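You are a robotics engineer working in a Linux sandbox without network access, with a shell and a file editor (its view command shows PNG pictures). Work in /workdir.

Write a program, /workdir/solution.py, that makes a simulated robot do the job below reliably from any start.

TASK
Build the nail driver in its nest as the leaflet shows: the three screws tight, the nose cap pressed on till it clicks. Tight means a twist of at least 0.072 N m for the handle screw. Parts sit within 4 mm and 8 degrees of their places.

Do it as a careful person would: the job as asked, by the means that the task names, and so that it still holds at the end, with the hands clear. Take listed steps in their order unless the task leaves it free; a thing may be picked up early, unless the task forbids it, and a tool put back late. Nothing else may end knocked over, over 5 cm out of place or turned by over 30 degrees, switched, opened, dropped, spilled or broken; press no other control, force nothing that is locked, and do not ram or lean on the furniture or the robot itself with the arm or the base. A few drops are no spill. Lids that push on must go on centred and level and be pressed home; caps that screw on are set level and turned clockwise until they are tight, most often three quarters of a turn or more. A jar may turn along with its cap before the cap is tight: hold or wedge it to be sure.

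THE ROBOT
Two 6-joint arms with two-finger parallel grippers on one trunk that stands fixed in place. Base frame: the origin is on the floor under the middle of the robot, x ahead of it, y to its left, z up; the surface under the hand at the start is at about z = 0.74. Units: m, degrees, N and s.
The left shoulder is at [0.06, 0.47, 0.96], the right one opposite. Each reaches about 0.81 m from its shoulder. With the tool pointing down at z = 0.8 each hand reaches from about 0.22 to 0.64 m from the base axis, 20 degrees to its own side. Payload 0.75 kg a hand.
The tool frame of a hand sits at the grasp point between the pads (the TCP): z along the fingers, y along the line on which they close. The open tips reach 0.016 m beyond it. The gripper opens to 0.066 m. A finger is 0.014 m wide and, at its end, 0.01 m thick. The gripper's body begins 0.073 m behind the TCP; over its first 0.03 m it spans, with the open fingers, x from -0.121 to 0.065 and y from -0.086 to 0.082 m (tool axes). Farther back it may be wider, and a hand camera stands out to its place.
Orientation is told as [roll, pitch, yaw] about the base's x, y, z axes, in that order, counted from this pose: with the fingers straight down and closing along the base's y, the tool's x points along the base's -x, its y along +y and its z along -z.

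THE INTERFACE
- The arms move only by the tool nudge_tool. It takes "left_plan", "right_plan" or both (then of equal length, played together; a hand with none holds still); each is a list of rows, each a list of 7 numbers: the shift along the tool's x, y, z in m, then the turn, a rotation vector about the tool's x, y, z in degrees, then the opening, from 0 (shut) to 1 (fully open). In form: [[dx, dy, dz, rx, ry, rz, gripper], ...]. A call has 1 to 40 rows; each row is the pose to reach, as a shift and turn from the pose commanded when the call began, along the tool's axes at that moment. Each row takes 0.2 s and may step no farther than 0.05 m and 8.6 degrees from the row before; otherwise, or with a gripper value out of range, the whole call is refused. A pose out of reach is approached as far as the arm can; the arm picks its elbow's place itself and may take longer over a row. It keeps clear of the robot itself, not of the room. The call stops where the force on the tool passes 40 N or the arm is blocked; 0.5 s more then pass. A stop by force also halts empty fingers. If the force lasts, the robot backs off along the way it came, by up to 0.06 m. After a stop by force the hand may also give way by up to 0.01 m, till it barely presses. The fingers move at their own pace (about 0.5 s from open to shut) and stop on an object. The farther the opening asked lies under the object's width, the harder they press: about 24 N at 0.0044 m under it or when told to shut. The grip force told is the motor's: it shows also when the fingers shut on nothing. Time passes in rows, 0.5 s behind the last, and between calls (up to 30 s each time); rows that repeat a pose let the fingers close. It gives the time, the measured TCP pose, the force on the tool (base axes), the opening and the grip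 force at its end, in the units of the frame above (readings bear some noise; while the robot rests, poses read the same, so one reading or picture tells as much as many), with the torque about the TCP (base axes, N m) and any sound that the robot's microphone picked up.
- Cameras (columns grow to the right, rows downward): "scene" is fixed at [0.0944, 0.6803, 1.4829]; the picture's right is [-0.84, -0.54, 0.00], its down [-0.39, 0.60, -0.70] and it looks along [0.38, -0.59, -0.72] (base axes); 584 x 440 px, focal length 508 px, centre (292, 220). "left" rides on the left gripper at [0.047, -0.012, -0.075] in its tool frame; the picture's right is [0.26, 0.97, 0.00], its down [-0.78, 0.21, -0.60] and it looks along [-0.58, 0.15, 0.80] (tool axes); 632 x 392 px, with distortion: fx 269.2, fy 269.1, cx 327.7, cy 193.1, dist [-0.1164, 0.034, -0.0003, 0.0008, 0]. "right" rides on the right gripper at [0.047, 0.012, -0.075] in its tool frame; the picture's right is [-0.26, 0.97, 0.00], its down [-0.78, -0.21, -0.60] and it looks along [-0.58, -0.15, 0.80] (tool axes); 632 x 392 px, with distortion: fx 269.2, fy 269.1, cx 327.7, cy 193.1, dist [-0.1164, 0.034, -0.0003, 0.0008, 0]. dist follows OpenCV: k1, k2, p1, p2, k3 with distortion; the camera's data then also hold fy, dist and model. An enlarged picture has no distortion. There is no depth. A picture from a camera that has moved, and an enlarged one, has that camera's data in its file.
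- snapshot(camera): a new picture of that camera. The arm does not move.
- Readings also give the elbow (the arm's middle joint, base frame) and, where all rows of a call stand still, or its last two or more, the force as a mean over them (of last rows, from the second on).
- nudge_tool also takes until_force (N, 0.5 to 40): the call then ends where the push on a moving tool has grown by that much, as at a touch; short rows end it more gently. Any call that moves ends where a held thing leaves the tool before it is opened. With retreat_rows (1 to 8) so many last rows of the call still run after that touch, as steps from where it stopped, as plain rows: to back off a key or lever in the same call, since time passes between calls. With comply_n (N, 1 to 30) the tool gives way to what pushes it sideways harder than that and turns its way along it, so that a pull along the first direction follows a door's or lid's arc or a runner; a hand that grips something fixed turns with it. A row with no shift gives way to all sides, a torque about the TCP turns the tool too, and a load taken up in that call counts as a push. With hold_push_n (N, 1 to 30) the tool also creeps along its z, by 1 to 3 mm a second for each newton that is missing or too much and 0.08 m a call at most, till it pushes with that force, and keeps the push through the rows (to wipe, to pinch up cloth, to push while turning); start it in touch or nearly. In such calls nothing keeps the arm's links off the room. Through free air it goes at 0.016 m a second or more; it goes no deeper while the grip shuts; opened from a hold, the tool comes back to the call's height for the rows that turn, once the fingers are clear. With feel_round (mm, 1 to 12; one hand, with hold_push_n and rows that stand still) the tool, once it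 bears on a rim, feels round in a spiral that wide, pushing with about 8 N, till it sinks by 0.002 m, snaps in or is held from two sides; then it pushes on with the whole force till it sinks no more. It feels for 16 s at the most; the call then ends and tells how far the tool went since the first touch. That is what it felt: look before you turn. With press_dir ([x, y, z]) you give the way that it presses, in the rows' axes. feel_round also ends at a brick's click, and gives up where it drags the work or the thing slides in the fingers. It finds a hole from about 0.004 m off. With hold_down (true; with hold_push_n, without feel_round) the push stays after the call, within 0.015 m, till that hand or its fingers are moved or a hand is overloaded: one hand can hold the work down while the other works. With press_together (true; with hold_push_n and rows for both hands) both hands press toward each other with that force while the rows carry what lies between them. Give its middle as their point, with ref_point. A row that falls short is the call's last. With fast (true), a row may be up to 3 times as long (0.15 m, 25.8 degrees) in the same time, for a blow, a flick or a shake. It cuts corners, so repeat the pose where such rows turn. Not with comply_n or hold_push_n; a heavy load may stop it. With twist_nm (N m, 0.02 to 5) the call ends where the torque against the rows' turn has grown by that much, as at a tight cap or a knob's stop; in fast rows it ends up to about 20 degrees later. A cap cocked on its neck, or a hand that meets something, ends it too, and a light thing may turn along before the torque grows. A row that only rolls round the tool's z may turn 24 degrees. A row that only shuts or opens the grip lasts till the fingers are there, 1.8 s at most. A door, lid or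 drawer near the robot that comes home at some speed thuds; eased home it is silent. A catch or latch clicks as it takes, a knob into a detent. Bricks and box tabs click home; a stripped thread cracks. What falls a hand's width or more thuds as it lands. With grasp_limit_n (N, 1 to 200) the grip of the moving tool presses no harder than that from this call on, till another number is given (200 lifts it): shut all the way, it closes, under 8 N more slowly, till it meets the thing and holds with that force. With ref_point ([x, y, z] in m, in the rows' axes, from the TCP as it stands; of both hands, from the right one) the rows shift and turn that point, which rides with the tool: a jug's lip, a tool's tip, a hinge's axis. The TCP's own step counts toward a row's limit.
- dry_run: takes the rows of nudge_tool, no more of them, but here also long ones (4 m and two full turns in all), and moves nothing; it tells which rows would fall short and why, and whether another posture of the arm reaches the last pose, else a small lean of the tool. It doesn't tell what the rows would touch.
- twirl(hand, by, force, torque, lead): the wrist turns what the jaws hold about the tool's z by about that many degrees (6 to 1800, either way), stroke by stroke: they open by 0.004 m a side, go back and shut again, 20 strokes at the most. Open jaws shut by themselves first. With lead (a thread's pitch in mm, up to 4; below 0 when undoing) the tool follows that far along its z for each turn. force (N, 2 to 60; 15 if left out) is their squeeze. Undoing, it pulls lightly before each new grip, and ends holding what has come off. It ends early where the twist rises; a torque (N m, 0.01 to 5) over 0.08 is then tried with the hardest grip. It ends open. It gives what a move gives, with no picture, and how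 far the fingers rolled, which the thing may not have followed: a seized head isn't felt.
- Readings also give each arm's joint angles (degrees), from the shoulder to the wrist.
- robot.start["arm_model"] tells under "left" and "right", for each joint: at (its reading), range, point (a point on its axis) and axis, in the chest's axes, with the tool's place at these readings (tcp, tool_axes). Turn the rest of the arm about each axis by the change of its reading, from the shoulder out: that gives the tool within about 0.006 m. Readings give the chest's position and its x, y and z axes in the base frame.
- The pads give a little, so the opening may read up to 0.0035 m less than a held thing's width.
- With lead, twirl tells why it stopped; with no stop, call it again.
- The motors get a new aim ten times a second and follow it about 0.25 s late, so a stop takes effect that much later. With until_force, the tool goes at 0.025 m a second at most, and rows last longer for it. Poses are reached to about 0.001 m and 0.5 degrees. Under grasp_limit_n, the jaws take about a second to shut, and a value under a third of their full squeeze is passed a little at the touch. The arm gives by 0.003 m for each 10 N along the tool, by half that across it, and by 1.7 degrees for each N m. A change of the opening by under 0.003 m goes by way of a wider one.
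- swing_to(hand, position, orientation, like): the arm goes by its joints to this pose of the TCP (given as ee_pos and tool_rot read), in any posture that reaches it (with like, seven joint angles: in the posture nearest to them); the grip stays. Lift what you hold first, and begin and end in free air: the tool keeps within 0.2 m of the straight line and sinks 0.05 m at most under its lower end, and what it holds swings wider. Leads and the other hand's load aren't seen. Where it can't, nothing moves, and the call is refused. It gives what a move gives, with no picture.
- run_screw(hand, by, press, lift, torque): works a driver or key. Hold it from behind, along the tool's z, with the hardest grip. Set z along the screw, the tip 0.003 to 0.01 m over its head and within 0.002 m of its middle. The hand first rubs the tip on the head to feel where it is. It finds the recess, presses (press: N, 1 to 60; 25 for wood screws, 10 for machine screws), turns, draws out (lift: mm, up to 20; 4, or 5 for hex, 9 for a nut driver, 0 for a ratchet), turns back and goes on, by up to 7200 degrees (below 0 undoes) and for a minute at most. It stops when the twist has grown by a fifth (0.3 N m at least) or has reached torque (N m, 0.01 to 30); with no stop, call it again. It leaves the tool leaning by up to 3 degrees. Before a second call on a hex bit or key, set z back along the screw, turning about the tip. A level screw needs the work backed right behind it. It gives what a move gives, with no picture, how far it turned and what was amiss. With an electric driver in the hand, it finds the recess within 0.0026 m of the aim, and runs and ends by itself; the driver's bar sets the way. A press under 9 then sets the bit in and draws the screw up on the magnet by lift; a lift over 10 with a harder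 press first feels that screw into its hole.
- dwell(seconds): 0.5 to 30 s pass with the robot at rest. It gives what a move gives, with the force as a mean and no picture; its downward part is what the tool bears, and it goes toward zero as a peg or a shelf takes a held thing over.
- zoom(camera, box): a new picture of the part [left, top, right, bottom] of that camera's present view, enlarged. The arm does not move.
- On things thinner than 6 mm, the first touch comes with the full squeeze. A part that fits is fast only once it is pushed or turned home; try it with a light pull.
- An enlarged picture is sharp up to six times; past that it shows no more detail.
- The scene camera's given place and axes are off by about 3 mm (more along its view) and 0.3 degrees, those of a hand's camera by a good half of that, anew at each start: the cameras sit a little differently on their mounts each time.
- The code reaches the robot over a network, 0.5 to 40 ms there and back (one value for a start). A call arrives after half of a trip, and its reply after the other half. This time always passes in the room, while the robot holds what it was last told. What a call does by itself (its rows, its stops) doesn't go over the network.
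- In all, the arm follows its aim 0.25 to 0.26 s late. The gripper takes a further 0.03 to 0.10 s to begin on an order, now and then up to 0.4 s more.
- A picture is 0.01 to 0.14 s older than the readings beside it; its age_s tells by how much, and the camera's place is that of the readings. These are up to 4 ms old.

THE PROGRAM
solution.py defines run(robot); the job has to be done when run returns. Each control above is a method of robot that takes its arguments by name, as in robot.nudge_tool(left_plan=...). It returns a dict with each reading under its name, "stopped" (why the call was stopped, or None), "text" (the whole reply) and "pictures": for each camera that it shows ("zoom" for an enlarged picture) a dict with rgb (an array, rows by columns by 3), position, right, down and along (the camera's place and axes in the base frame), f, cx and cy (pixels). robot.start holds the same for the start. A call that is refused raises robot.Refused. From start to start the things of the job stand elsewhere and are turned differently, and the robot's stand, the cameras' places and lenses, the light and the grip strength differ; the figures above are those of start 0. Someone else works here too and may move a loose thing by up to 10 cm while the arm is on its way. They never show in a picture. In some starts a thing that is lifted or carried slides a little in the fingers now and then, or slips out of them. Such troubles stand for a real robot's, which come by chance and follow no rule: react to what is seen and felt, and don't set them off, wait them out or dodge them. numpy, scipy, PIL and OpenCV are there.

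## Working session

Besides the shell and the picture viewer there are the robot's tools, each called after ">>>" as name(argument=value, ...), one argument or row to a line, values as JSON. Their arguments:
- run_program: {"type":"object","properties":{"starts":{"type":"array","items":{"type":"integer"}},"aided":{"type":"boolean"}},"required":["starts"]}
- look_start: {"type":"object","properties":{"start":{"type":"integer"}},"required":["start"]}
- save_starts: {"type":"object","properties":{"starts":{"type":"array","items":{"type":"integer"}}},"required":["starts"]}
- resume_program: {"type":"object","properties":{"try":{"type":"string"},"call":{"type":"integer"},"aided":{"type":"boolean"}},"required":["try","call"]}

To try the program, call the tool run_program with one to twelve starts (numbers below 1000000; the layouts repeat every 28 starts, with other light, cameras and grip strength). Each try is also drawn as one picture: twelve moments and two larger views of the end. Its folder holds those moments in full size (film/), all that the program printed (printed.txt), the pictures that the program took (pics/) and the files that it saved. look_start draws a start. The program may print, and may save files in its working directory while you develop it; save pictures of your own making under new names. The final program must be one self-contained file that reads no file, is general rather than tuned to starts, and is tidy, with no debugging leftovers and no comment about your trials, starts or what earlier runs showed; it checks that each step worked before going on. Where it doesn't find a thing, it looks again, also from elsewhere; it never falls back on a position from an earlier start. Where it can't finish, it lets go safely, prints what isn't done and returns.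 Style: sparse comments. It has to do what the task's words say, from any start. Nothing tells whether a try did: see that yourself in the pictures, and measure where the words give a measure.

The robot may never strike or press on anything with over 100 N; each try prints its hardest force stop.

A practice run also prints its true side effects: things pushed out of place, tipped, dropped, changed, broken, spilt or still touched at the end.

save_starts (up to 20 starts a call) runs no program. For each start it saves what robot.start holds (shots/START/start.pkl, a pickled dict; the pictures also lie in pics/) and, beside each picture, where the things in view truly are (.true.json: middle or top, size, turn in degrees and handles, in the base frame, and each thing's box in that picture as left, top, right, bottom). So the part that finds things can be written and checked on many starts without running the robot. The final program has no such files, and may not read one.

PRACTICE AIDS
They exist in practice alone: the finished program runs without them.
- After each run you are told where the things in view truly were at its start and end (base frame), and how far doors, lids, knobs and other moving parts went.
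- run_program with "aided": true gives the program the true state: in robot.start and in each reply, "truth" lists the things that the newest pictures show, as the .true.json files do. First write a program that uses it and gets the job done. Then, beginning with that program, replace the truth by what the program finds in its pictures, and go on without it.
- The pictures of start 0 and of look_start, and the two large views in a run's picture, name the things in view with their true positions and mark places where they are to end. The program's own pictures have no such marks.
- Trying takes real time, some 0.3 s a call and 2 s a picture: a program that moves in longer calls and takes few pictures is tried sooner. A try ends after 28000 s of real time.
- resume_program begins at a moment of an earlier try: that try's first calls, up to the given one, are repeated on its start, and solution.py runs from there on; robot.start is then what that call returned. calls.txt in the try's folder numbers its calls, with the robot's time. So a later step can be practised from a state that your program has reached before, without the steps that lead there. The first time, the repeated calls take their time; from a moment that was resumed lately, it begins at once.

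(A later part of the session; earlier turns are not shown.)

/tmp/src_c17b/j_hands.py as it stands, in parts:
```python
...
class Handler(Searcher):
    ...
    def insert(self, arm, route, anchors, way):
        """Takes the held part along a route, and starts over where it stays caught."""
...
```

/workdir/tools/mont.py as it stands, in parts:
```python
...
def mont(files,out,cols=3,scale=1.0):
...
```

```bash
cd /workdir; cat src/m_job.py src/k_driver.py
```

```text
# ---------------------------------------------------------------- the job

class Builder(Driving):
    """Follows the leaflet."""

    shoved = False

    def footprint(self):
        """Points on the table plan that the work will cover."""
        half, tube = self.parts[:2]
        points = [apply(half.home, half.points), apply(tube.home, tube.points), apply(shift(35) @ self.cap.home, self.cap.points)]
        return cKDTree(apply(self.nest.pose, np.vstack(points))[:, :2])

    def stopover(self, part, goal):
        """A free and level place for a part on its way to a goal, and the move that takes it there."""
        terrain, work, options = self.terrain(part), self.footprint(), []
        for _ in range(3000):
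            xy = self.nest.middle[:2] + self.random.normal(size=2) * (0.11, 0.16)
            ground = terrain.at(terrain.exact, xy)
            if ground > TABLE + MM and part.name != 'screw':
                continue
            attitude = frame(part.pose[:3, :3]) if part.name == 'screw' and self.random.random() < 0.5 else np.eye(4)
            pose = placed(part.shape, xy, TABLE + PLATE * (ground > TABLE + MM), turn(Z, self.random.uniform(0, 360)) @ attitude)
            points = apply(pose, part.points)
            room = (points[::4, None] + circle((0, 0, 0), 0.014, n=8)).reshape(-1, 3)
            if (np.ptp(terrain.at(terrain.exact, room)) < MM and terrain.at(terrain.wide, room).max() < TABLE + PLATE + MM
                    and self.on_table(room - 0.02 * X).all() and work.query(points[:, :2])[0].min() > 0.038):
                legs = (part.spares, part.pose, [pose]), (part.grasps, pose, [goal])
                far = 2 * norm(xy - part.middle[:2]) + 2 * norm(xy - goal[:2, 3])
                options.append((far + sum(ranked(self.arms, part, *leg)[0][0] for leg in legs), pose))
            if len(options) > (100 if part.name == 'screw' else 250):
                break
        start, found = part.pose, (None, None)
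        for cost, pose in sorted(options, key=lambda o: o[0])[:25]:
            move = np.isfinite(cost) and plan(self.arms, part, part.spares, [pose], terrain)
            if move:
                part.pose = pose
                onward = plan(self.arms, part, part.grasps, [goal], terrain, part.drop)
                part.pose = start
                log('stopover', '%.1f' % cost, '%.1f' % move.cost, onward and '%.1f' % onward.cost)
                if onward:
                    return pose, move
                found = found if found[1] else (pose, move)
        return found

    def put_aside(self, part, goal):
        """Moves a part to a place from which it is easier to take to a goal; tells whether there is one."""
        pose, move = self.stopover(part, goal)
        log('ASIDE', part.name, '0', move and (move.arm.name, apply(inv(self.nest.pose) @ pose, part.shape.middle) / MM))
        if move:
            self.pick(part, move)
            self.set_down(part, move, pose)
            log('TRUTH', tr(part))
            self.find(part, part.middle[None])
        return bool(move)

    def make_room(self, part):
        """Pushes the screwdriver block a little aside, once, if that puts a part within reach; tells whether it has."""
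        home, terrain, spins = self.rack.pose, self.terrain(), self.screws[0].spins
        fists = pinches((0, 0, 0), Y, 0, 0, leans=range(-55, 56, 5))
        for spot, way in () if self.shoved else (((0, 152), -Y), ((0, -58), Y), ((-60, 46), X), ((60, 46), -X)):
            way, spot = home[:3, :3] @ way, home @ shift(*spot, 46)
            self.rack.pose = self.driver.pose = raised(home, 32, way)
            helps = plan(self.arms, part, part.spares, [], self.terrain(part))
            self.rack.pose = self.driver.pose = home
            pushes = [(stance(arm, spot, spins, fist, terrain, (0,)), arm) for arm in self.arms for fist in fists]
            push, arm = min(pushes, key=lambda p: p[0].cost if p[0] else np.inf)
            log('ROOM', way, bool(helps), push and (arm.name, push.cost, push.tool[:3, 2]))
            if helps and push:
                self.shoved = True
                self.travel(arm, raised(push.tool, 40), 0)
                arm.go(push.tool, 1.5)
                arm.feel(raised(push.tool, 41, way))
                log('shoved', arm.miss(push.tool))
                arm.go(push.tool)
                self.find(self.driver, self.driver.middle[None])
                log('block', untwist(inv(home) @ self.rack.pose) / U6)
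                return True
        return False

    def persist(self, part, step, tries=8):
        """Repeats a step with a part until it says that it has worked."""
        lost = False
        for _ in range(tries):
            try:
                if self.held(part):
                    self.free_hands()
                elif lost and (part.pose is not None or part.trail is not None):
                    self.relocate(part)
                lost = False
                if part.pose is None:
                    self.find(part, self.nest.middle[None])
                if step():
                    return
            except (Lost, Blocked) as error:
                log('LOST', part.name, type(error).__name__, error, tr(part))
                lost = True
        raise Failed('the %s would not go into its place' % part.name)

    def relocate(self, part):
        """Finds a part again, which may also lie in its place or on it."""
        trail, part.fitted = part.trail if part.pose is None else part.middle[None], False
        if part is not self.driver and all(p.fitted for p in self.parts[:min(self.parts.index(part), 8)]):
            home = self.base(part).pose @ part.home
            if norm((trail - apply(home, part.shape.middle))[:, :2], axis=1).min() < 0.035:
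                part.pose = home if part.pose is None else part.pose
                if self.confirm(part, self.active) is not None:
                    return
        self.find(part, trail)

    def clear_away(self, screw):
        if self.footprint().query(apply(screw.pose, screw.points)[:, :2])[0].min() > 0.024:
            return True
        if not self.put_aside(screw, self.nest.pose @ screw.home):
            raise Failed('a screw is in the way and out of reach')
        return False

    def assign_holes(self):
        screws = [s for s in self.screws if not s.fitted]
        homes = min(itertools.permutations(s.home for s in screws), key=lambda homes: sum(
            min(ranked(self.arms, s, s.grasps, s.pose, [self.nest.pose @ home])[0][0], 10)
            for s, home in zip(screws, homes) if s.pose is not None))
        for screw, home in zip(screws, homes):
            screw.home = home

    def snap(self, arm, way):
        """Pushes the held cap harder and harder along the tube, until it clicks."""
        cap, tool = self.cap, arm.pose
        for force in (4, 8, 12, 15, 18, 21, 24, 27):
            try:
                reply = arm.push(raised(tool, (arm.pose - tool)[:3, 3] @ way / MM - 4, way), -force * way, 0.6)
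            finally:
                cap.tight = arm.clicked
            log('snap %d' % force, reply['stopped'], said(reply), self.offset(cap, arm.pose @ arm.hold))
            if cap.tight or arm.adrift or self.offset(cap, arm.pose @ arm.hold)[0] < -9:
                break

    def verify(self, part, views):
        """Tells whether a part is in its place (None if it is not seen), and notes where it is."""
        if part.name == 'screw':
            heights = [h for h in (self.rise(view, part) for view in views) if h is not None]
            part.pose = raised(self.halves[0].pose @ part.home, np.mean(heights)) if heights else part.pose
            return bool(heights) or None
        seen = self.check(views, part)
        if seen is None:
            return None
        half = self.halves[0]
        if self.astray(part, seen):
            part.pose = seen
            return False
        if part is half:
            part.pose = rested(part.shape, self.nest.pose, seen)
        else:
            part.pose = half.pose @ shift(self.offset(part, seen)[0]) @ part.home
        return True

    def confirm(self, part, arm, there=None):
        """Looks at a part from elsewhere, unless it is known already to be there, in its place."""
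        views = []
        for choice in (100, 6, 6):
            if there or (there is not None and len(views) > 1):
                break
            if self.shoot(arm, part.middle, 0.2, choice):
                views.append(self.glance(arm, part))
                there = self.verify(part, views[-2:])
        log('TRUTH', part.name, there, self.offset(part, part.pose), off(part))
        part.fitted = bool(there) or (part is self.cap and part.tight)
        return there

    def fit(self, part):
        """Takes a part to its place in the work; tells whether it is there."""
        goal, anchors = self.base(part).pose @ part.home, self.anchors(part)
        way = goal[:3, 0] if part is self.cap else Z
        if part is self.spring:
            goal = goal @ shift(self.offset(self.ram, self.ram.pose)[0] / 2)
        goals, terrain = [goal @ shift(part.route[-1][0])], self.terrain(part)
        move = plan(self.arms, part, part.grasps, goals, terrain, part.drop)
        if move is None and self.put_aside(part, goals[0]):
            return False
        move = move or plan(self.arms, part, part.grasps, goals, terrain, 2 * part.drop)
        log('PLAN', part.name, move and (move.arm.name, round(float(move.cost), 2), move.pick.gap, round(float(move.places[0].lift), 1), move.pick.tool[2, :3], move.places[0].tool[2, :3]))
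        if move is None and self.make_room(part):
            return False
        if move is None:
            raise Failed('the %s is out of reach' % part.name)
        arm, place = move.arm, move.places[0]
        self.pick(part, move)
        lift = place.lift
        if part.axis is X and lift:
            lift = np.clip(self.terrain().finger_lift(goal @ place.spin @ inv(arm.hold), arm.width + 5) + 2, lift, lift + 3)
        route = [raised(goal @ shift(x) @ place.spin, max(z, lift)) for x, z in part.route]
        tools = [T @ inv(arm.hold) for T in (raised(route[0], 8 if way is Z else 25), route[-1], raised(route[0], 35))]
        self.travel(arm, tools[0])
        with self.watching(arm, apply(route[0], part.lead) + np.outer((2, 8), Z * MM), tools, way * (way is not Z)):
            self.insert(arm, route, anchors, way)
            log('arrived', True, '%.1f' % lift)
            if part is self.cap:
                self.snap(arm, way)
            self.release(arm, goal @ shift(0 if part.tight else part.route[-1][0]))
            there = self.verify(part, [self.glance(a, part) for a in (self.watcher, arm) if a])
        if self.confirm(part, arm, there) is None and not part.fitted:
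            self.find(part, part.middle[None])
        return part.fitted

    def regrasp(self, part, grasps, goal):
        """Takes hold of a part that lies in the work, so as to slide it to a goal; gives the arm."""
        move = plan(self.arms, part, grasps, [goal], self.terrain(part), 1.5)
        log('SLIDE', part.name, move and (move.arm.name, round(float(move.cost), 2), move.pick.gap, move.pick.lift, move.places[0].lift))
        if move is None:
            raise Failed('the %s is out of reach' % part.name)
        self.pick(part, move, 0)
        return move.arm

    def set_ram(self, x, within):
        """Fits the ram and slides it until it is x mm ahead of its place; tells whether it is there."""
        ram, along = self.ram, self.halves[0].pose[:3, 0]
        if not (ram.fitted or self.fit(ram)):
            return False
        pose, at = ram.pose, self.offset(ram, ram.pose)[0]
        if abs(x - at) > within:
            distance = np.clip(x - at, -10.5, 10.5)
            spot = np.mean(POCKETS[2]) - ram.home[0, 3] / MM - at - distance / 2
            arm = self.regrasp(ram, pinches((spot, 0, 0), Y, 17.5, -1.5, leans=range(-30, 31, 5)), pose @ shift(distance))
            tool, lead = raised(raised(arm.pose, distance, along), -2.5), 0
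            for _ in range(4):
                arm.feel(raised(tool, lead, along), 0.003)
                log('drag', arm.miss(tool) @ self.nest.pose[:3, :3])
                if abs(arm.miss(tool) @ along) < 1.2:
                    break
                lead = np.clip(lead + 0.7 * arm.miss(tool) @ along, -4, 4)
            self.release(arm, pose @ shift(distance - arm.miss(tool) @ along))
            self.confirm(ram, arm, self.verify(ram, [self.glance(arm, ram)]))
        return ram.fitted and abs(x - self.offset(ram, ram.pose)[0]) <= within

    def set_cap(self):
        """Fits the cap and presses it on; tells whether it has clicked."""
        cap, half = self.cap, self.halves[0]
        if (cap.fitted or self.fit(cap)) and not cap.tight:
            arm = self.regrasp(cap, cap.grasps, half.pose @ cap.home)
            self.snap(arm, half.pose[:3, 0])
            self.release(arm, half.pose @ cap.home)
            self.confirm(cap, arm)
        return cap.tight

    def build(self):
        self.first_look()
        log('FOUND', [t.name for t in self.things if t.pose is None])
        checkpoint(self, 'looked')
        self.assign_holes()
        for screw in self.screws:
            self.persist(screw, lambda: self.clear_away(screw))
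        for part in self.parts[:8]:
            checkpoint(self, part.name.replace(' ', '_'))
            if DEV.get('short') and part in self.parts[2:7]:
                part.fitted = True
                continue
            self.persist(part, lambda: self.set_ram(6.5, 2.4) if part is self.ram else part.fitted or self.fit(part))
            if part is self.spring:
                self.persist(self.ram, lambda: self.set_ram(-1, 1.9))
        self.close_up()
        if DEV.get('inner'): return
        for k, screw in enumerate(self.screws):
            if k and DEV.get('short'):
                screw.tight = True
                continue
            checkpoint(self, 'screw%d' % k)
            self.assign_holes()
            self.persist(screw, lambda: screw.fitted or self.fit(screw))
        checkpoint(self, 'driver')
        self.persist(self.driver, self.drive)
        checkpoint(self, 'cap')
        self.persist(self.cap, self.set_cap)

    def close_up(self):
        """From here on the two halves are one thing, and hide what is inside."""
        half = self.halves[0]
        half.shape, half.relief = CLOSED, (None, [])
        for part in self.parts[2:6] + self.halves[1:]:
            part.pose = None

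    def free_hands(self):
        for arm in self.arms:
            if arm.held is self.driver:
                self.put_back(arm)
            elif arm.held:
                self.lay_down(arm)

    def leave(self):
        """Puts down what is still held, and takes the hands away."""
        with suppress(Failed):
            self.free_hands()
        for arm in self.arms:
            if arm.held:
                self.lay_down(arm)
        if self.active:
            self.park(self.active)

    def lay_down(self, arm):
        """Lowers the held part onto the nearest free place: as it is, but the screwdriver on its side."""
        part, terrain, pose = arm.held, self.terrain(), arm.pose @ arm.hold
        attitude = turn(unit(np.cross(Z, arm.pose[:3, 2])), 90 * (part is self.driver)) @ frame(pose[:3, :3])
        for step in sorted(self.random.normal(size=(600, 2)) * 0.12, key=norm):
            spot = placed(part.shape, pose[:2, 3] + step, TABLE, attitude)
            points, tool = apply(spot, part.points), spot @ inv(arm.hold)
            if (terrain.at(terrain.wide, points).max() < TABLE + MM and self.on_table(points - 0.02 * X).all()
                    and arm.reaches(tool, 3) and terrain.body_lift(arm, tool) < 0):
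                self.travel(arm, raised(tool, 20))
                arm.feel(tool)
                upright = placed(part.shape, pose[:2, 3] + step, TABLE, flat(0, 0, 0, heading(pose)))
                return self.release(arm, spot if part is self.driver else upright)

    def undone(self):
        steps = ['the %s is not in its place' % p.name for p in self.parts[:-1] if not p.fitted]
        steps += ['a screw is not tight' for screw in self.screws if not screw.tight]
        if not self.cap.tight:
            steps.append('the cap has not clicked')
        if self.driver.pose is None or self.driver.pose[2, 2] < 0.9:
            steps.append('the screwdriver is not in its block')
        return steps

# ---------------------------------------------------------------- the screwdriver

PRESSES = (7, 7, 7, 8, 9, 10, 10)  # N; the first ones run a screw down, the last three tighten it


class Driving(Handler):
    """Works the electric screwdriver, which runs while its bit is pressed down."""

    def peck(self, arm, recess, lead):
        """Sets the bit down toward a recess, aiming `lead` mm beside it; gives how many mm it ends from it."""
        tool = recess @ inv(arm.hold)
        arm.feel(shift(*lead, -2.5) @ tool, 0.003)
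        log('peck', arm.miss(tool), lead, bit())
        return arm.miss(tool)

    def run_down(self, arm, seat, height, anchors):
        """Runs the screw down and lets the bit ratchet on it; tells whether the bit is still in the recess."""
        tool, aside = arm.pose, np.zeros(2)
        for force in PRESSES[-4 - int(height / 1.4):]:
            reply = arm.push(frame(tool[:3, :3], np.r_[tool[:2, 3] + aside, arm.pose[2, 3] - 1.5 * MM]), -force * Z, 1.0)
            miss = (apply(tool, TIP * MM) - apply(arm.pose, TIP * MM))[:2]
            aside += 0.4 * miss * max(1 - MM / (norm(miss) + 1e-9), 0)
            log('press', force, miss / MM, arm.miss(tool), bit(), said(reply), reply[arm.name + '_moment'])
            if norm(miss) > 9 * MM or norm(arm.miss(tool)[:2]) > 5 or arm.miss(tool)[2] > height + 10 or reply['stopped']:
                return False
        tip = (inv(seat) @ self.locate(arm, anchors) @ arm.pose @ arm.hold)[:3, 3] / MM
        log('tip', tip, *DEV['held'])
        return norm(tip[:2]) < 3.5

    def tighten(self, arm, screw, spin):
        half = self.halves[0]
        seat, anchors = half.pose @ screw.home @ spin, [self.nest, half]
        tools = [raised(seat, h) @ inv(arm.hold) for h in (22, 2, 50)]
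        self.travel(arm, tools[0])
        with self.watching(arm, seat[:3, 3] + np.outer((11, 20, 92, 122), Z * MM), tools):
            height, lead, drives = RESTING, np.zeros(2), 0
            for attempt in range(14):
                slack = min(0.15 * attempt, 1)
                recess = shift(*self.random.normal(size=2) * slack) @ raised(seat, height + RECESS)
                back = self.align(arm, raised(recess, 6.5), anchors, inv(self.locate(arm, anchors)), 1.1)
                log('aim', self.watcher and self.watcher.name, apply(inv(back) @ arm.pose @ arm.hold, np.zeros(3)) / MM - seat[:3, 3] / MM, bit())
                miss = self.peck(arm, back @ recess, lead)
                lead = np.clip(lead + 0.6 * miss[:2], -2.5, 2.5)
                engaged = norm(miss[:2]) < 2.2 + slack and -2 - slack < miss[2] < 2.8 + slack
                driven = engaged and self.run_down(arm, seat, height, anchors)
                arm.go(raised(arm.pose, 12))
                if engaged or attempt > 2:
                    seen = self.rise(self.glance(self.watcher or arm, screw), screw)
                    height = (0 if driven else height) if seen is None else np.clip(seen, 0, RESTING + attempt / 2)
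                    screw.pose, drives = raised(half.pose @ screw.home, height), drives + driven
                    if driven and (height < 1.5 or drives > 1 + bool(self.watcher)):
                        screw.tight = True
                        return
        raise Failed('a screw would not tighten')

    def put_back(self, arm):
        """Feels for the hole in the block with the bit, and lowers the screwdriver into it."""
        home, lead, top = self.rack.pose, np.zeros(3), 60
        self.travel(arm, raised(home, 75) @ inv(arm.hold))
        for attempt in range(48):
            if attempt % 8 == 0:
                self.locate(arm, doubt=0.5)
            aside = rot(Z * 2.4 * attempt) @ X * 1.3 * np.sqrt(attempt) * MM
            tool = frame(p=aside) @ home @ inv(arm.hold)
            arm.go(raised(tool, top + 8), 1.2)
            arm.feel(shift(*lead[:2], top - 6) @ tool)
            lead, depth = 0.4 * arm.miss(tool), arm.miss(raised(tool, top))[2]
            top -= 0.8 * min(depth, 0)
            log('put back', arm.miss(raised(tool, 60)), '%.1f' % top, *DEV['held'], bit())
            if depth > 2.5:
                arm.feel(raised(arm.pose, -14))
                log('put back', arm.miss(raised(tool, 60)), bit())
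                if arm.miss(raised(tool, top))[2] > depth + 5:
                    arm.feel(raised(arm.pose, top - 60 + arm.miss(tool)[2]), 0.006)
                    log('put back', arm.miss(tool), bit())
                    return self.release(arm, home, 9)
                top -= depth
        raise Failed('the screwdriver would not go back into its block')

    def drive(self):
        driver, half = self.driver, self.halves[0]
        screws = [screw for screw in self.screws if not screw.tight]
        move = plan(self.arms, driver, driver.grasps, [raised(half.pose @ s.home, 9) for s in screws], self.terrain(driver), 1)
        if move is None:
            raise Failed('the screwdriver is out of reach')
        self.rack.pose = rested(RACK, self.rack.pose, self.pick(driver, move, 85))
        for screw, place in zip(screws, move.places):
            slid = move.grasp.pose[2, 3] - inv(move.arm.hold)[2, 3]
            log('slid %.1f' % (slid / MM))
            if slid < 11 * MM:
                self.tighten(move.arm, screw, place.spin)
        self.put_back(move.arm)
        return all(screw.tight for screw in screws)
```

```bash
cd /workdir; cat src/j_hands.py src/i_plan.py; ls runs/046_start2009 runs/046_start2009/film; ls runs/046_start2009/pics | tail -8
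```

```text
# ---------------------------------------------------------------- moving parts

TIPS = frame(p=TIP * MM)


class Handler(Searcher):
    """Picks parts up and sets them in place, by sight."""

    def drift(self, view, anchors):
        """The correction of the hand's pose that the things in view ask for, and the camera's covariance after it."""
        camera, cov = view.pose, spread(2.5, 0.6)
        for things, reach in ((anchors, 9), (anchors[1:], 1))[:len(anchors)]:
            first = things[0]
            group, T = Group([(t.shape, inv(first.pose) @ t.pose) for t in things]), inv(camera) @ first.pose
            prior = carried(T, cov) + loose(group, first.pose, 0.3, 0.15)
            seen, seen_cov, share = view.track(group, [view.pose @ T], prior, reach)
            show(view, Thing(first.name, group), seen, share)
            if share > 0.45:
                T = inv(view.pose) @ seen
                camera, cov = first.pose @ inv(T), carried(inv(T), seen_cov)
        return camera @ inv(view.pose), cov

    def watch(self, arm, part, pose, anchors, margin):
        """A view of a part, with the drift of that camera's hand and its covariance."""
        points, lead = apply(pose, part.shape.corners), apply(pose, part.lead)
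        if part is self.driver:
            drift = self.drift(self.view(arm, lead[None], 45), anchors) if anchors else (np.eye(4), spread(2.5, 0.6))
            return self.view(arm, points[points[:, 2] > lead[2] + 0.08], 15), *drift
        if part is self.cap and anchors:
            points, margin = np.vstack([points, apply(self.halves[0].pose, np.array([125, 0, HALF]) * MM)]), 20
        elif arm is self.watcher:
            points = points[norm(points - lead, axis=1) < 0.1]
        view = self.view(arm, points, margin)
        return view, *self.drift(view, anchors)

    def locate(self, arm, anchors=(), doubt=1.0):
        """Updates how the part lies in the fingers; gives the correction of the hand's pose."""
        part, hand = arm.held, arm.pose
        own, drift, own_cov = self.watch(arm, part, hand @ arm.hold, anchors, 30)
        if self.watcher:
            side, side_drift, side_cov = self.watch(self.watcher, part, hand @ arm.hold, anchors, 35)
            there = inv(side_drift) @ drift
        fits = []
        for pivot, doubt, cost in ((0, doubt, 0), (0, 2, 0.07), *[(a, 1, 0.12) for a in part.sway * np.array([-3, 3, -6, 6])]):
            angles = pivot + doubt * part.sway * np.array([0, -1, 1, -2, 2])
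            pose, *poses = [hand @ TIPS @ turn(Y, a) @ inv(TIPS) @ arm.hold for a in angles]
            cov = carried(inv(TIPS) @ arm.hold, spread(np.array([2, 0.5, 2]) * doubt, np.array([1.5, part.sway, 1.5]) * doubt))
            seen, seen_cov, share = own.track(part.shape, [pose, *poses], cov, 3 * doubt)
            shares = [share]
            if share > 0.45:
                pose, cov = seen, 2 * seen_cov
            true = drift @ pose
            if self.watcher:
                both = cov + carried(inv(own.pose) @ pose, own_cov)
                total = both + carried(inv(side.pose) @ there @ pose, side_cov)
                seen, _, share = side.track(part.shape, [there @ pose], total, 1 + 3 * doubt)
                shares.append(share)
                if share > 0.45:
                    pull = np.linalg.solve(total, untwist(inv(there @ pose) @ seen))
                    pose, true = pose @ twist(cov @ pull), true @ twist(both @ pull)
            fits.append((np.mean(shares) - cost, pose, true, shares))
            if min(shares) - cost > 0.58:
                break
        _, pose, true, shares = max(fits, key=lambda fit: fit[0])
        show(own, part, pose, shares[0])
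        if self.watcher: show(side, part, inv(side_drift) @ true, shares[1])
        DEV['held'] = np.array(shares), untwist(inv(hand @ TIPS) @ pose @ inv(arm.hold) @ TIPS) / U6
        arm.hold = inv(hand) @ pose
        return true @ inv(pose)

    def sight(self, arm, part):
        """Takes a close look at a part that is about to be picked; None if it is not there."""
        view = self.view(arm, apply(part.pose, part.shape.corners), 45 if part.cradled else 25)
        if part.cradled:
            drift = self.drift(view, [self.board])[0]
            poses, reach = [inv(drift) @ part.pose], 3
            cov = spread([1, 0.7, 0.5], [0.1, 0.5, 0.7])
        else:
            poses, reach = turned(part.shape, part.pose, (0, -5, 5)), 8
            cov = loose(part.shape, part.pose, 4, 4) + unsure(view, part.pose, *(2.5, 0.6) if part is self.driver else (0.7, 0.2))
        seen, _, share = view.track(part.shape, poses, cov, reach)
        show(view, part, seen, share)
        log('sight', part.name, '%.2f' % share, untwist(inv(part.pose) @ seen) / U6)
        return seen if share > 0.4 else None

    def pick(self, part, move, lift=25):
        """Takes hold of a part and lifts it; gives the pose in which it lay."""
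        arm, grasp, stance = move.arm, move.grasp, move.pick
        terrain, way, opening = self.terrain(), way_out(stance.tool), grasp.width + 2 * stance.gap
        height = next((h for h in range(35, 200, 5) if terrain.flight_lift(arm, raised(stance.tool, h, way), opening) < 0), 200)
        self.travel(arm, raised(stance.tool, height, way), opening)
        seen = self.sight(arm, part)
        if seen is None:
            raise Lost('the %s has moved' % part.name)
        pose = rested(part.shape, part.pose, seen)
        tool = raised(pose @ stance.spin @ grasp.pose, stance.lift)
        arm.go(raised(tool, 16, way), 1.2)
        if np.ptp(apply(pose, part.shape.corners)[:, 2]) < 0.012 or (part is self.ram and not lift):
            arm.go(raised(tool, 3.5, way), 0.8)
            if part.cradled or not lift:
                arm.grip(grasp.width + 4.5)
            arm.feel(raised(tool, np.clip(terrain.finger_lift(tool, opening) - 3, -8, -4.5)), 0.003)
        else:
            arm.go(tool, 1.2, 0.005)
        log('pick miss', arm.miss(tool))
        arm.grip(0)
        log('pick width %.1f' % arm.width)
        if part.cradled and arm.width > grasp.width + 2:
            arm.grip(arm.width + 4)
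            arm.go(raised(arm.pose, 2.5), 1.2)
            arm.grip(0)
            log('pick again', arm.miss(tool), 'width %.1f' % arm.width)
        if not grasp.width - 5 < arm.width < grasp.width + 2:
            arm.grip(max(opening, arm.width + 4))
            arm.go(raised(tool, height, way))
            raise Lost('the fingers missed the %s' % part.name)
        hand = arm.pose
        hold = inv(hand) @ pose @ stance.spin
        hold = shift(y=-(hold @ grasp.pose)[1, 3] / MM) @ hold
        arm.take(part, hold)
        part.pose, part.cradled = None, False
        if lift:
            arm.go(raised(arm.pose, lift))
        if lift and part.name != 'screw':
            self.locate(arm)
            log('lifted', *DEV['held'])
        return hand @ arm.hold

    def align(self, arm, target, anchors, back, within=0.9):
        """Brings the held part to a pose by sight; gives the way from true poses to the hand's own there."""
        terrain = self.terrain()
        for _ in range(5):
            tool = back @ target @ inv(arm.hold)
            if not arm.reaches(tool, -2, 0.004) or terrain.body_lift(arm, tool, terrain.near) > 8:
                raise Blocked('the %s lies too askew in the fingers' % arm.held.name)
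            arm.go(tool, within)
            back = inv(self.locate(arm, anchors, 0.5))
            miss = arm.miss(back @ target @ inv(arm.hold))
            log('align', miss @ self.nest.pose[:3, :3], *DEV['held'])
            if norm(miss * (1, 1, 0.4)) < within:
                break
        return back

    def release(self, arm, pose, gap=3):
        part, way = arm.held, way_out(arm.pose)
        arm.let_go(gap)
        part.pose = pose
        if self.watcher: show(self.view(self.watcher, apply(pose, part.shape.corners), 35), part, pose, arm.width)
        arm.go(raised(arm.pose, 35, way), step=0.007)

    def short(self, arm, pose, way):
        """How many mm each corner of the held part has still to go, against a way, to get to a pose."""
        corners = arm.held.shape.corners
        return (apply(arm.pose @ arm.hold, corners) - apply(pose, corners)) @ way / MM

    def advance(self, arm, target, anchors, back, way, last, slack):
        """Moves the held part on to a pose, easing it in if it catches; gives whether it is there, and the new `back`."""
        part = arm.held
        seating = last and part in self.halves
        for force, near in zip((3, 5, 7, 0), np.minimum((2.7, 3.4, 4.1, 9), slack)):
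            arm.feel(back @ target @ inv(arm.hold))
            back = inv(self.locate(arm, anchors, 0.7))
            tool, short = back @ target @ inv(arm.hold), self.short(arm, back @ target, way)
            aside = norm(np.cross(arm.miss(tool), way))
            log('step', force, arm.miss(tool) @ self.nest.pose[:3, :3], 'high %.1f %.1f' % (short.min(), short.max()), *DEV['held'], off(part))
            if not force or (short.max() < (1.3 if seating else near if part.axis is X else 2.7) and aside < 2.3):
                break
            if short.max() > slack:
                if not (last and part.axis is None and arm.rub(raised(tool, short.mean()))):
                    break
            elif seating:
                arm.push(raised(tool, -3), -force * Z, 0.6)
        return short.max() < slack and aside < 3.2, back

    def insert(self, arm, route, anchors, way):
        """Takes the held part along a route, and starts over where it stays caught."""
        part, back = arm.held, inv(self.locate(arm, anchors))
        log('over', self.watcher and self.watcher.name, *DEV['held'])
        for attempt in range(6):
            slack = part.slack + 0.5 * attempt * (part.axis is X and part.drop > 3)
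            back = self.align(arm, route[0], anchors, back, 1.6 if 'ram' in part.name else 0.9)
            for target in route[1:]:
                there, back = self.advance(arm, target, anchors, back, way, target is route[-1], slack)
                if not there:
                    arm.go(raised(arm.pose, -self.short(arm, back @ route[0], way).min(), way))
                    break
            else:
                return
        raise Blocked('the %s catches on its way in' % part.name)

    def set_down(self, part, move, pose):
        """Stands the held part on a level place."""
        arm, pose = move.arm, pose @ move.places[0].spin
        self.travel(arm, raised(pose, 20) @ inv(arm.hold))
        if part.name != 'screw':
            self.locate(arm)
            log('set down', *DEV['held'])
        arm.go(raised(pose, 5) @ inv(arm.hold), 1.0)
        arm.feel(raised(pose, -1.5) @ inv(arm.hold), 0.002)
        log('set down', arm.miss(pose @ inv(arm.hold)))
        self.release(arm, rested(part.shape, pose, arm.pose @ arm.hold))

    def check(self, views, part):
        """Where a part that was let go lies, in its place or on top of it; None if it is not seen."""
        middle, home, fits = frame(p=part.shape.middle), self.base(part).pose @ part.home, []
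        drifts = [self.drift(view, self.anchors(part)) for view in views]
        first, last = part.room
        places = [np.clip(self.offset(part, part.pose)[0], first, last), *range(round(first / 8) * 8, int(last) + 4, 8)]
        guesses = [(home @ shift(x), spread([3, 1, 1], 2), 0) for x in places] + [(part.pose, spread(2, 4), 0.07)]
        for up, tilt in [(8, 0 * X)] + [(6, a * s) for a in np.eye(3) for s in (-14, 14)]:
            guesses.append((raised(home @ shift(places[0]) @ middle @ turn(tilt, 1) @ inv(middle), up), spread(2, 5), 0.1))
        for k, (pose, cov, cost) in enumerate(guesses):
            cov, shares = carried(inv(middle), cov), []
            for view, (drift, camera_cov) in zip(views, drifts):
                prior = cov + carried(inv(view.pose) @ inv(drift) @ pose, camera_cov)
                reach = 3 if any(s > 0.45 for s in shares) else 5
                seen, seen_cov, share = view.track(part.shape, [inv(drift) @ pose], prior, reach)
                shares.append(share)
                if share > 0.45:
                    pose, cov = drift @ seen, 2 * seen_cov
            fits.append((np.mean(shares) - cost, pose, shares, k))
            if min(shares) > 0.65 and not cost and part is not self.cap:
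                break
        _, pose, shares, k = max(fits, key=lambda fit: fit[0])
        for v, d, s in zip(views, drifts, shares): show(v, part, inv(d[0]) @ pose, s)
        log('check', part.name, k, np.array(shares), np.array([f[0] for f in fits]), self.offset(part, pose), off(part))
        return pose if max(shares) > 0.5 else None

    def base(self, part):
        return self.nest if part is self.halves[0] else self.halves[0]

    def anchors(self, part):
        """The things by which the cameras take their bearings at a part's place."""
        return self.parts[:2] if part is self.cap else list(dict.fromkeys([self.nest, self.base(part)]))

    def offset(self, part, pose):
        """How far, in mm along the axes of the work, a part at this pose is from its place."""
        return (apply(inv(self.base(part).pose) @ pose, part.shape.middle) - apply(part.home, part.shape.middle)) / MM

    def astray(self, part, pose):
        """Whether a part that is seen at a pose is out of its place."""
        axes = np.eye(3) if part.axis is None else [part.axis]
        x, y, z = self.offset(part, pose)
        tilt = max(angle(pose[:3, :3] @ axis, self.nest.pose[:3, :3] @ axis) for axis in axes)
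        tilt = min(tilt, 180 - tilt) if len(part.plays) > len(part.spins) else tilt
        high, askew = (2, 3) if part in self.halves else (3.3, 9)
        return not part.room[0] < x < part.room[1] or abs(y) > 3.5 or z > high or tilt > askew

    def glance(self, arm, part):
        """A view of a part that lies in its place or near it."""
        if part.name == 'screw':
            return self.view(arm, (self.halves[0].pose @ part.home)[None, :3, 3], 40)
        return self.view(arm, apply(part.pose, part.shape.corners), 60 if part is self.cap else 35)

    def rise(self, view, screw):
        """How many mm a screw's head stands over its seat; None if it is not seen over its hole."""
        half, fits = self.halves[0], []
        seat = half.pose @ screw.home
        view.blockers = [blocker for blocker in view.blockers if blocker[0] is not screw.shape]
        drift, camera_cov = self.drift(view, [self.nest, half])
        for height in np.arange(0, 11, 2.5):
            pose = inv(drift) @ raised(seat, height)
            cov = spread([0.5, 0.5, 1.5], 1) + carried(inv(view.pose) @ pose, camera_cov)
            seen, _, share = view.track(HEAD, [pose], cov, 1.5)
            fits.append((share, (inv(seat) @ drift @ seen)[:3, 3] / MM, seen))
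        share, place, seen = max(fits, key=lambda fit: fit[0])
        show(view, Thing('head', HEAD), seen, share)
        log('rise', '%.2f' % share, place, off(screw))
        return place[2] if share > 0.5 and norm(place[:2]) < 2 else None

# ---------------------------------------------------------------- choosing grasps

Stance = namedtuple('Stance', 'cost tool spin gap lift')
Move = namedtuple('Move', 'cost arm grasp pick places')


def way_out(T):
    """The steepest direction in which the fingers can leave what is between them."""
    return unit(Z - T[2, 1] * T[:3, 1])


def stance(arm, pose, spins, grasp, terrain, gaps, drop=0.0, run_up=0.0):
    """The easiest way for an arm to have a part in this grasp at this pose, or up to `drop` mm over it.

    The hand must also have room `run_up` mm farther along the part.
    """
    tools = pose @ spins @ grasp.pose
    costs, best = arm.strain(tools), None
    for k in np.argsort(costs)[:np.isfinite(costs).sum()]:
        if best and best.cost < costs[k]:
            break
        T, before = tools[k], raised(tools[k], run_up, pose[:3, 0])
        if not (arm.reaches(T, 4) and arm.reaches(raised(before, 45), 2)):
            continue
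        for gap in gaps:
            lift = max(terrain.finger_lift(raised(T, h, way_out(T)), grasp.width + 2 * gap) for h in (0, 8, 20)) + 1
            cost = costs[k] + 0.3 * (gaps[0] - gap) + max(lift, 0) * 1.5 / max(drop, 1)
            if (lift <= drop and (not best or cost < best.cost)
                    and all(terrain.body_lift(arm, raised(tool, max(lift, 0))) < 0 for tool in (T, before))):
                best = Stance(cost, T, spins[k], gap, max(lift, 0))
    return best


def estimates(arm, grasps, pose, spins, picking):
    """For each grasp, the least strain of holding a part at this pose."""
    tools = np.array([g.skew @ g.pose if picking else g.pose for g in grasps])
    return arm.strain((pose @ spins)[:, None] @ tools).min(axis=0)


def ranked(arms, part, grasps, pose, goals):
    """(least cost, arm, grasp) for all ways to take a part from a pose to goals, the easiest first."""
    options = []
    for arm in arms:
        least = estimates(arm, grasps, pose, part.spins, True)
        least += sum(estimates(arm, grasps, goal, part.plays, False) for goal in goals)
        options += [(cost + g.cost, arm, g) for cost, g in zip(least, grasps)]
    return sorted(options, key=lambda o: o[0])


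def plan(arms, part, grasps, goals, terrain, drop=0.0):
    """The easiest way to take a part from where it lies and hold it at each of the goals, or None."""
    best, limit, run_up = None, np.inf, part.route[0][0] - part.route[-1][0]
    for least, arm, grasp in ranked(arms, part, grasps, part.pose, goals):
        if least >= limit:
            break
        gaps = (min(6, (SPAN - grasp.width) / 2), 3) if grasp.skew is STRAIGHT else (10,)
        stances = [stance(arm, part.pose, part.spins @ grasp.skew, grasp, terrain, gaps, 0 if part.cradled else 2.5)]
        for goal in goals:
            stances.append(stances[-1] and stance(arm, goal, part.plays, grasp, terrain, (3,), drop, run_up))
        if stances[-1] and grasp.cost + sum(s.cost for s in stances) < limit:
            limit = grasp.cost + sum(s.cost for s in stances)
            best = Move(limit, arm, grasp, stances[0], stances[1:])
    return best
runs/046_start2009:
calls.txt
film
film.png
pics
printed.txt
solution.py

runs/046_start2009/film:
00_0s.png
01_52s.png
02_130s.png
03_214s.png
04_352s.png
05_561s.png
06_872s.png
07_1138s.png
08_1406s.png
09_1645s.png
10_2025s.png
11_2484s.png
995_zoom.json
995_zoom.png
996_zoom.json
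996_zoom.png
997_zoom.json
997_zoom.png
999_zoom.json
999_zoom.png
```

```bash
cd /workdir; cat tools/mont.py; for s in 2009 2008 2003 2000 2005 2010 2011; do echo $s $(ls runs/046_start$s/pics | grep zoom.png | sort -n | tail -1); done; tail -60 runs/046_start2009/calls.txt | cut -c1-200
```

```text
import sys
from PIL import Image, ImageDraw
def mont(files,out,cols=3,scale=1.0):
    ims=[Image.open(f).convert('RGB') for f in files]
    ims=[i.resize((int(i.width*scale),int(i.height*scale)),Image.LANCZOS) if scale!=1 else i for i in ims]
    W=max(i.width for i in ims);H=max(i.height for i in ims)
    rows=(len(ims)+cols-1)//cols
    o=Image.new('RGB',(W*min(cols,len(ims)),H*rows))
    for k,i in enumerate(ims):
        ImageDraw.Draw(i).text((3,3),files[k].split('/')[-1],fill=(255,255,0))
        o.paste(i,((k%cols)*W,(k//cols)*H))
    o.save(out)
if __name__=='__main__':
    mont(sys.argv[4:],sys.argv[1],int(sys.argv[2]),float(sys.argv[3]))
2009 1225_zoom.png
2008 1022_zoom.png
2003 728_zoom.png
2000 767_zoom.png
2005 824_zoom.png
2010 734_zoom.png
2011 682_zoom.png
1103 2370.4 s nudge_tool
1104 2371.7 s nudge_tool
1105 2373.6 s nudge_tool
1106 2373.7 s zoom
1107 2379.4 s nudge_tool
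1108 2379.4 s zoom
1109 2381.0 s nudge_tool
1110 2382.5 s nudge_tool
1111 2384.1 s nudge_tool
1112 2385.6 s nudge_tool
1113 2387.7 s nudge_tool
1114 2389.0 s nudge_tool
1115 2391.8 s nudge_tool
1116 2394.7 s nudge_tool
1117 2394.7 s zoom
1118 2403.2 s nudge_tool
1119 2403.2 s zoom
1120 2406.2 s nudge_tool
1121 2406.2 s zoom
1122 2413.8 s nudge_tool
1123 2413.8 s zoom
1124 2415.8 s nudge_tool
1125 2417.3 s nudge_tool
1126 2419.4 s nudge_tool
1127 2421.0 s nudge_tool
1128 2422.5 s nudge_tool
1129 2424.0 s nudge_tool
1130 2425.3 s nudge_tool
1131 2427.2 s nudge_tool
1132 2427.2 s zoom
1133 2432.6 s nudge_tool
1134 2437.8 s nudge_tool
1135 2437.8 s zoom
1136 2437.9 s zoom
1137 2440.1 s nudge_tool
1138 2441.6 s nudge_tool
1139 2443.1 s nudge_tool
1140 2444.6 s nudge_tool
1141 2444.6 s zoom
1142 2444.7 s zoom
1143 2447.4 s nudge_tool
1144 2449.0 s nudge_tool
1145 2449.0 s zoom
1146 2449.1 s zoom
1147 2451.5 s nudge_tool
1148 2453.0 s nudge_tool
1149 2453.0 s zoom
1150 2453.2 s zoom
1151 2456.4 s nudge_tool
1152 2456.4 s zoom
1153 2456.6 s zoom
1154 2459.9 s nudge_tool
1155 2462.5 s nudge_tool
1156 2465.0 s nudge_tool
1157 2466.3 s nudge_tool
1158 2468.6 s nudge_tool
1159 2468.6 s zoom
1160 2468.6 s zoom
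1161 2475.8 s nudge_tool
1162 2483.9 s nudge_tool
```

View /workdir/runs/046_start2009/film.png

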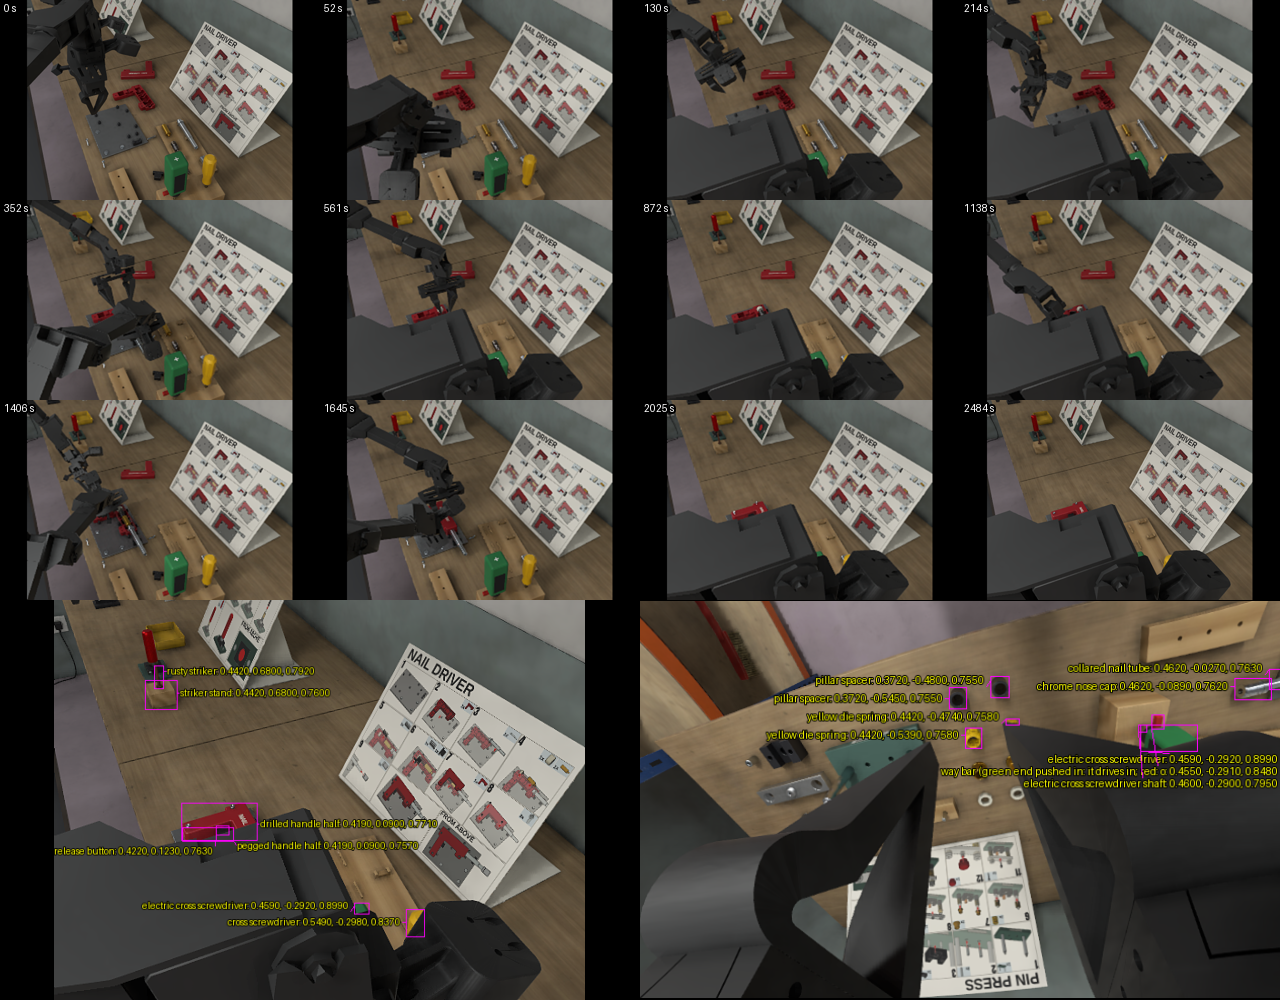

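```bash
cd /workdir; python - <<'E'
import glob,os,sys
sys.path.insert(0,'tools')
from mont import mont
fs=sorted(glob.glob('runs/046_start2009/pics/*_zoom.png'),key=lambda f:int(os.path.basename(f).split('_')[0]))
print(len(fs))
mont(fs[-24:],'/tmp/m1.png',6,0.42)
mont(fs[95:215:4],'/tmp/m2.png',6,0.42)
E
```

```text
406
```

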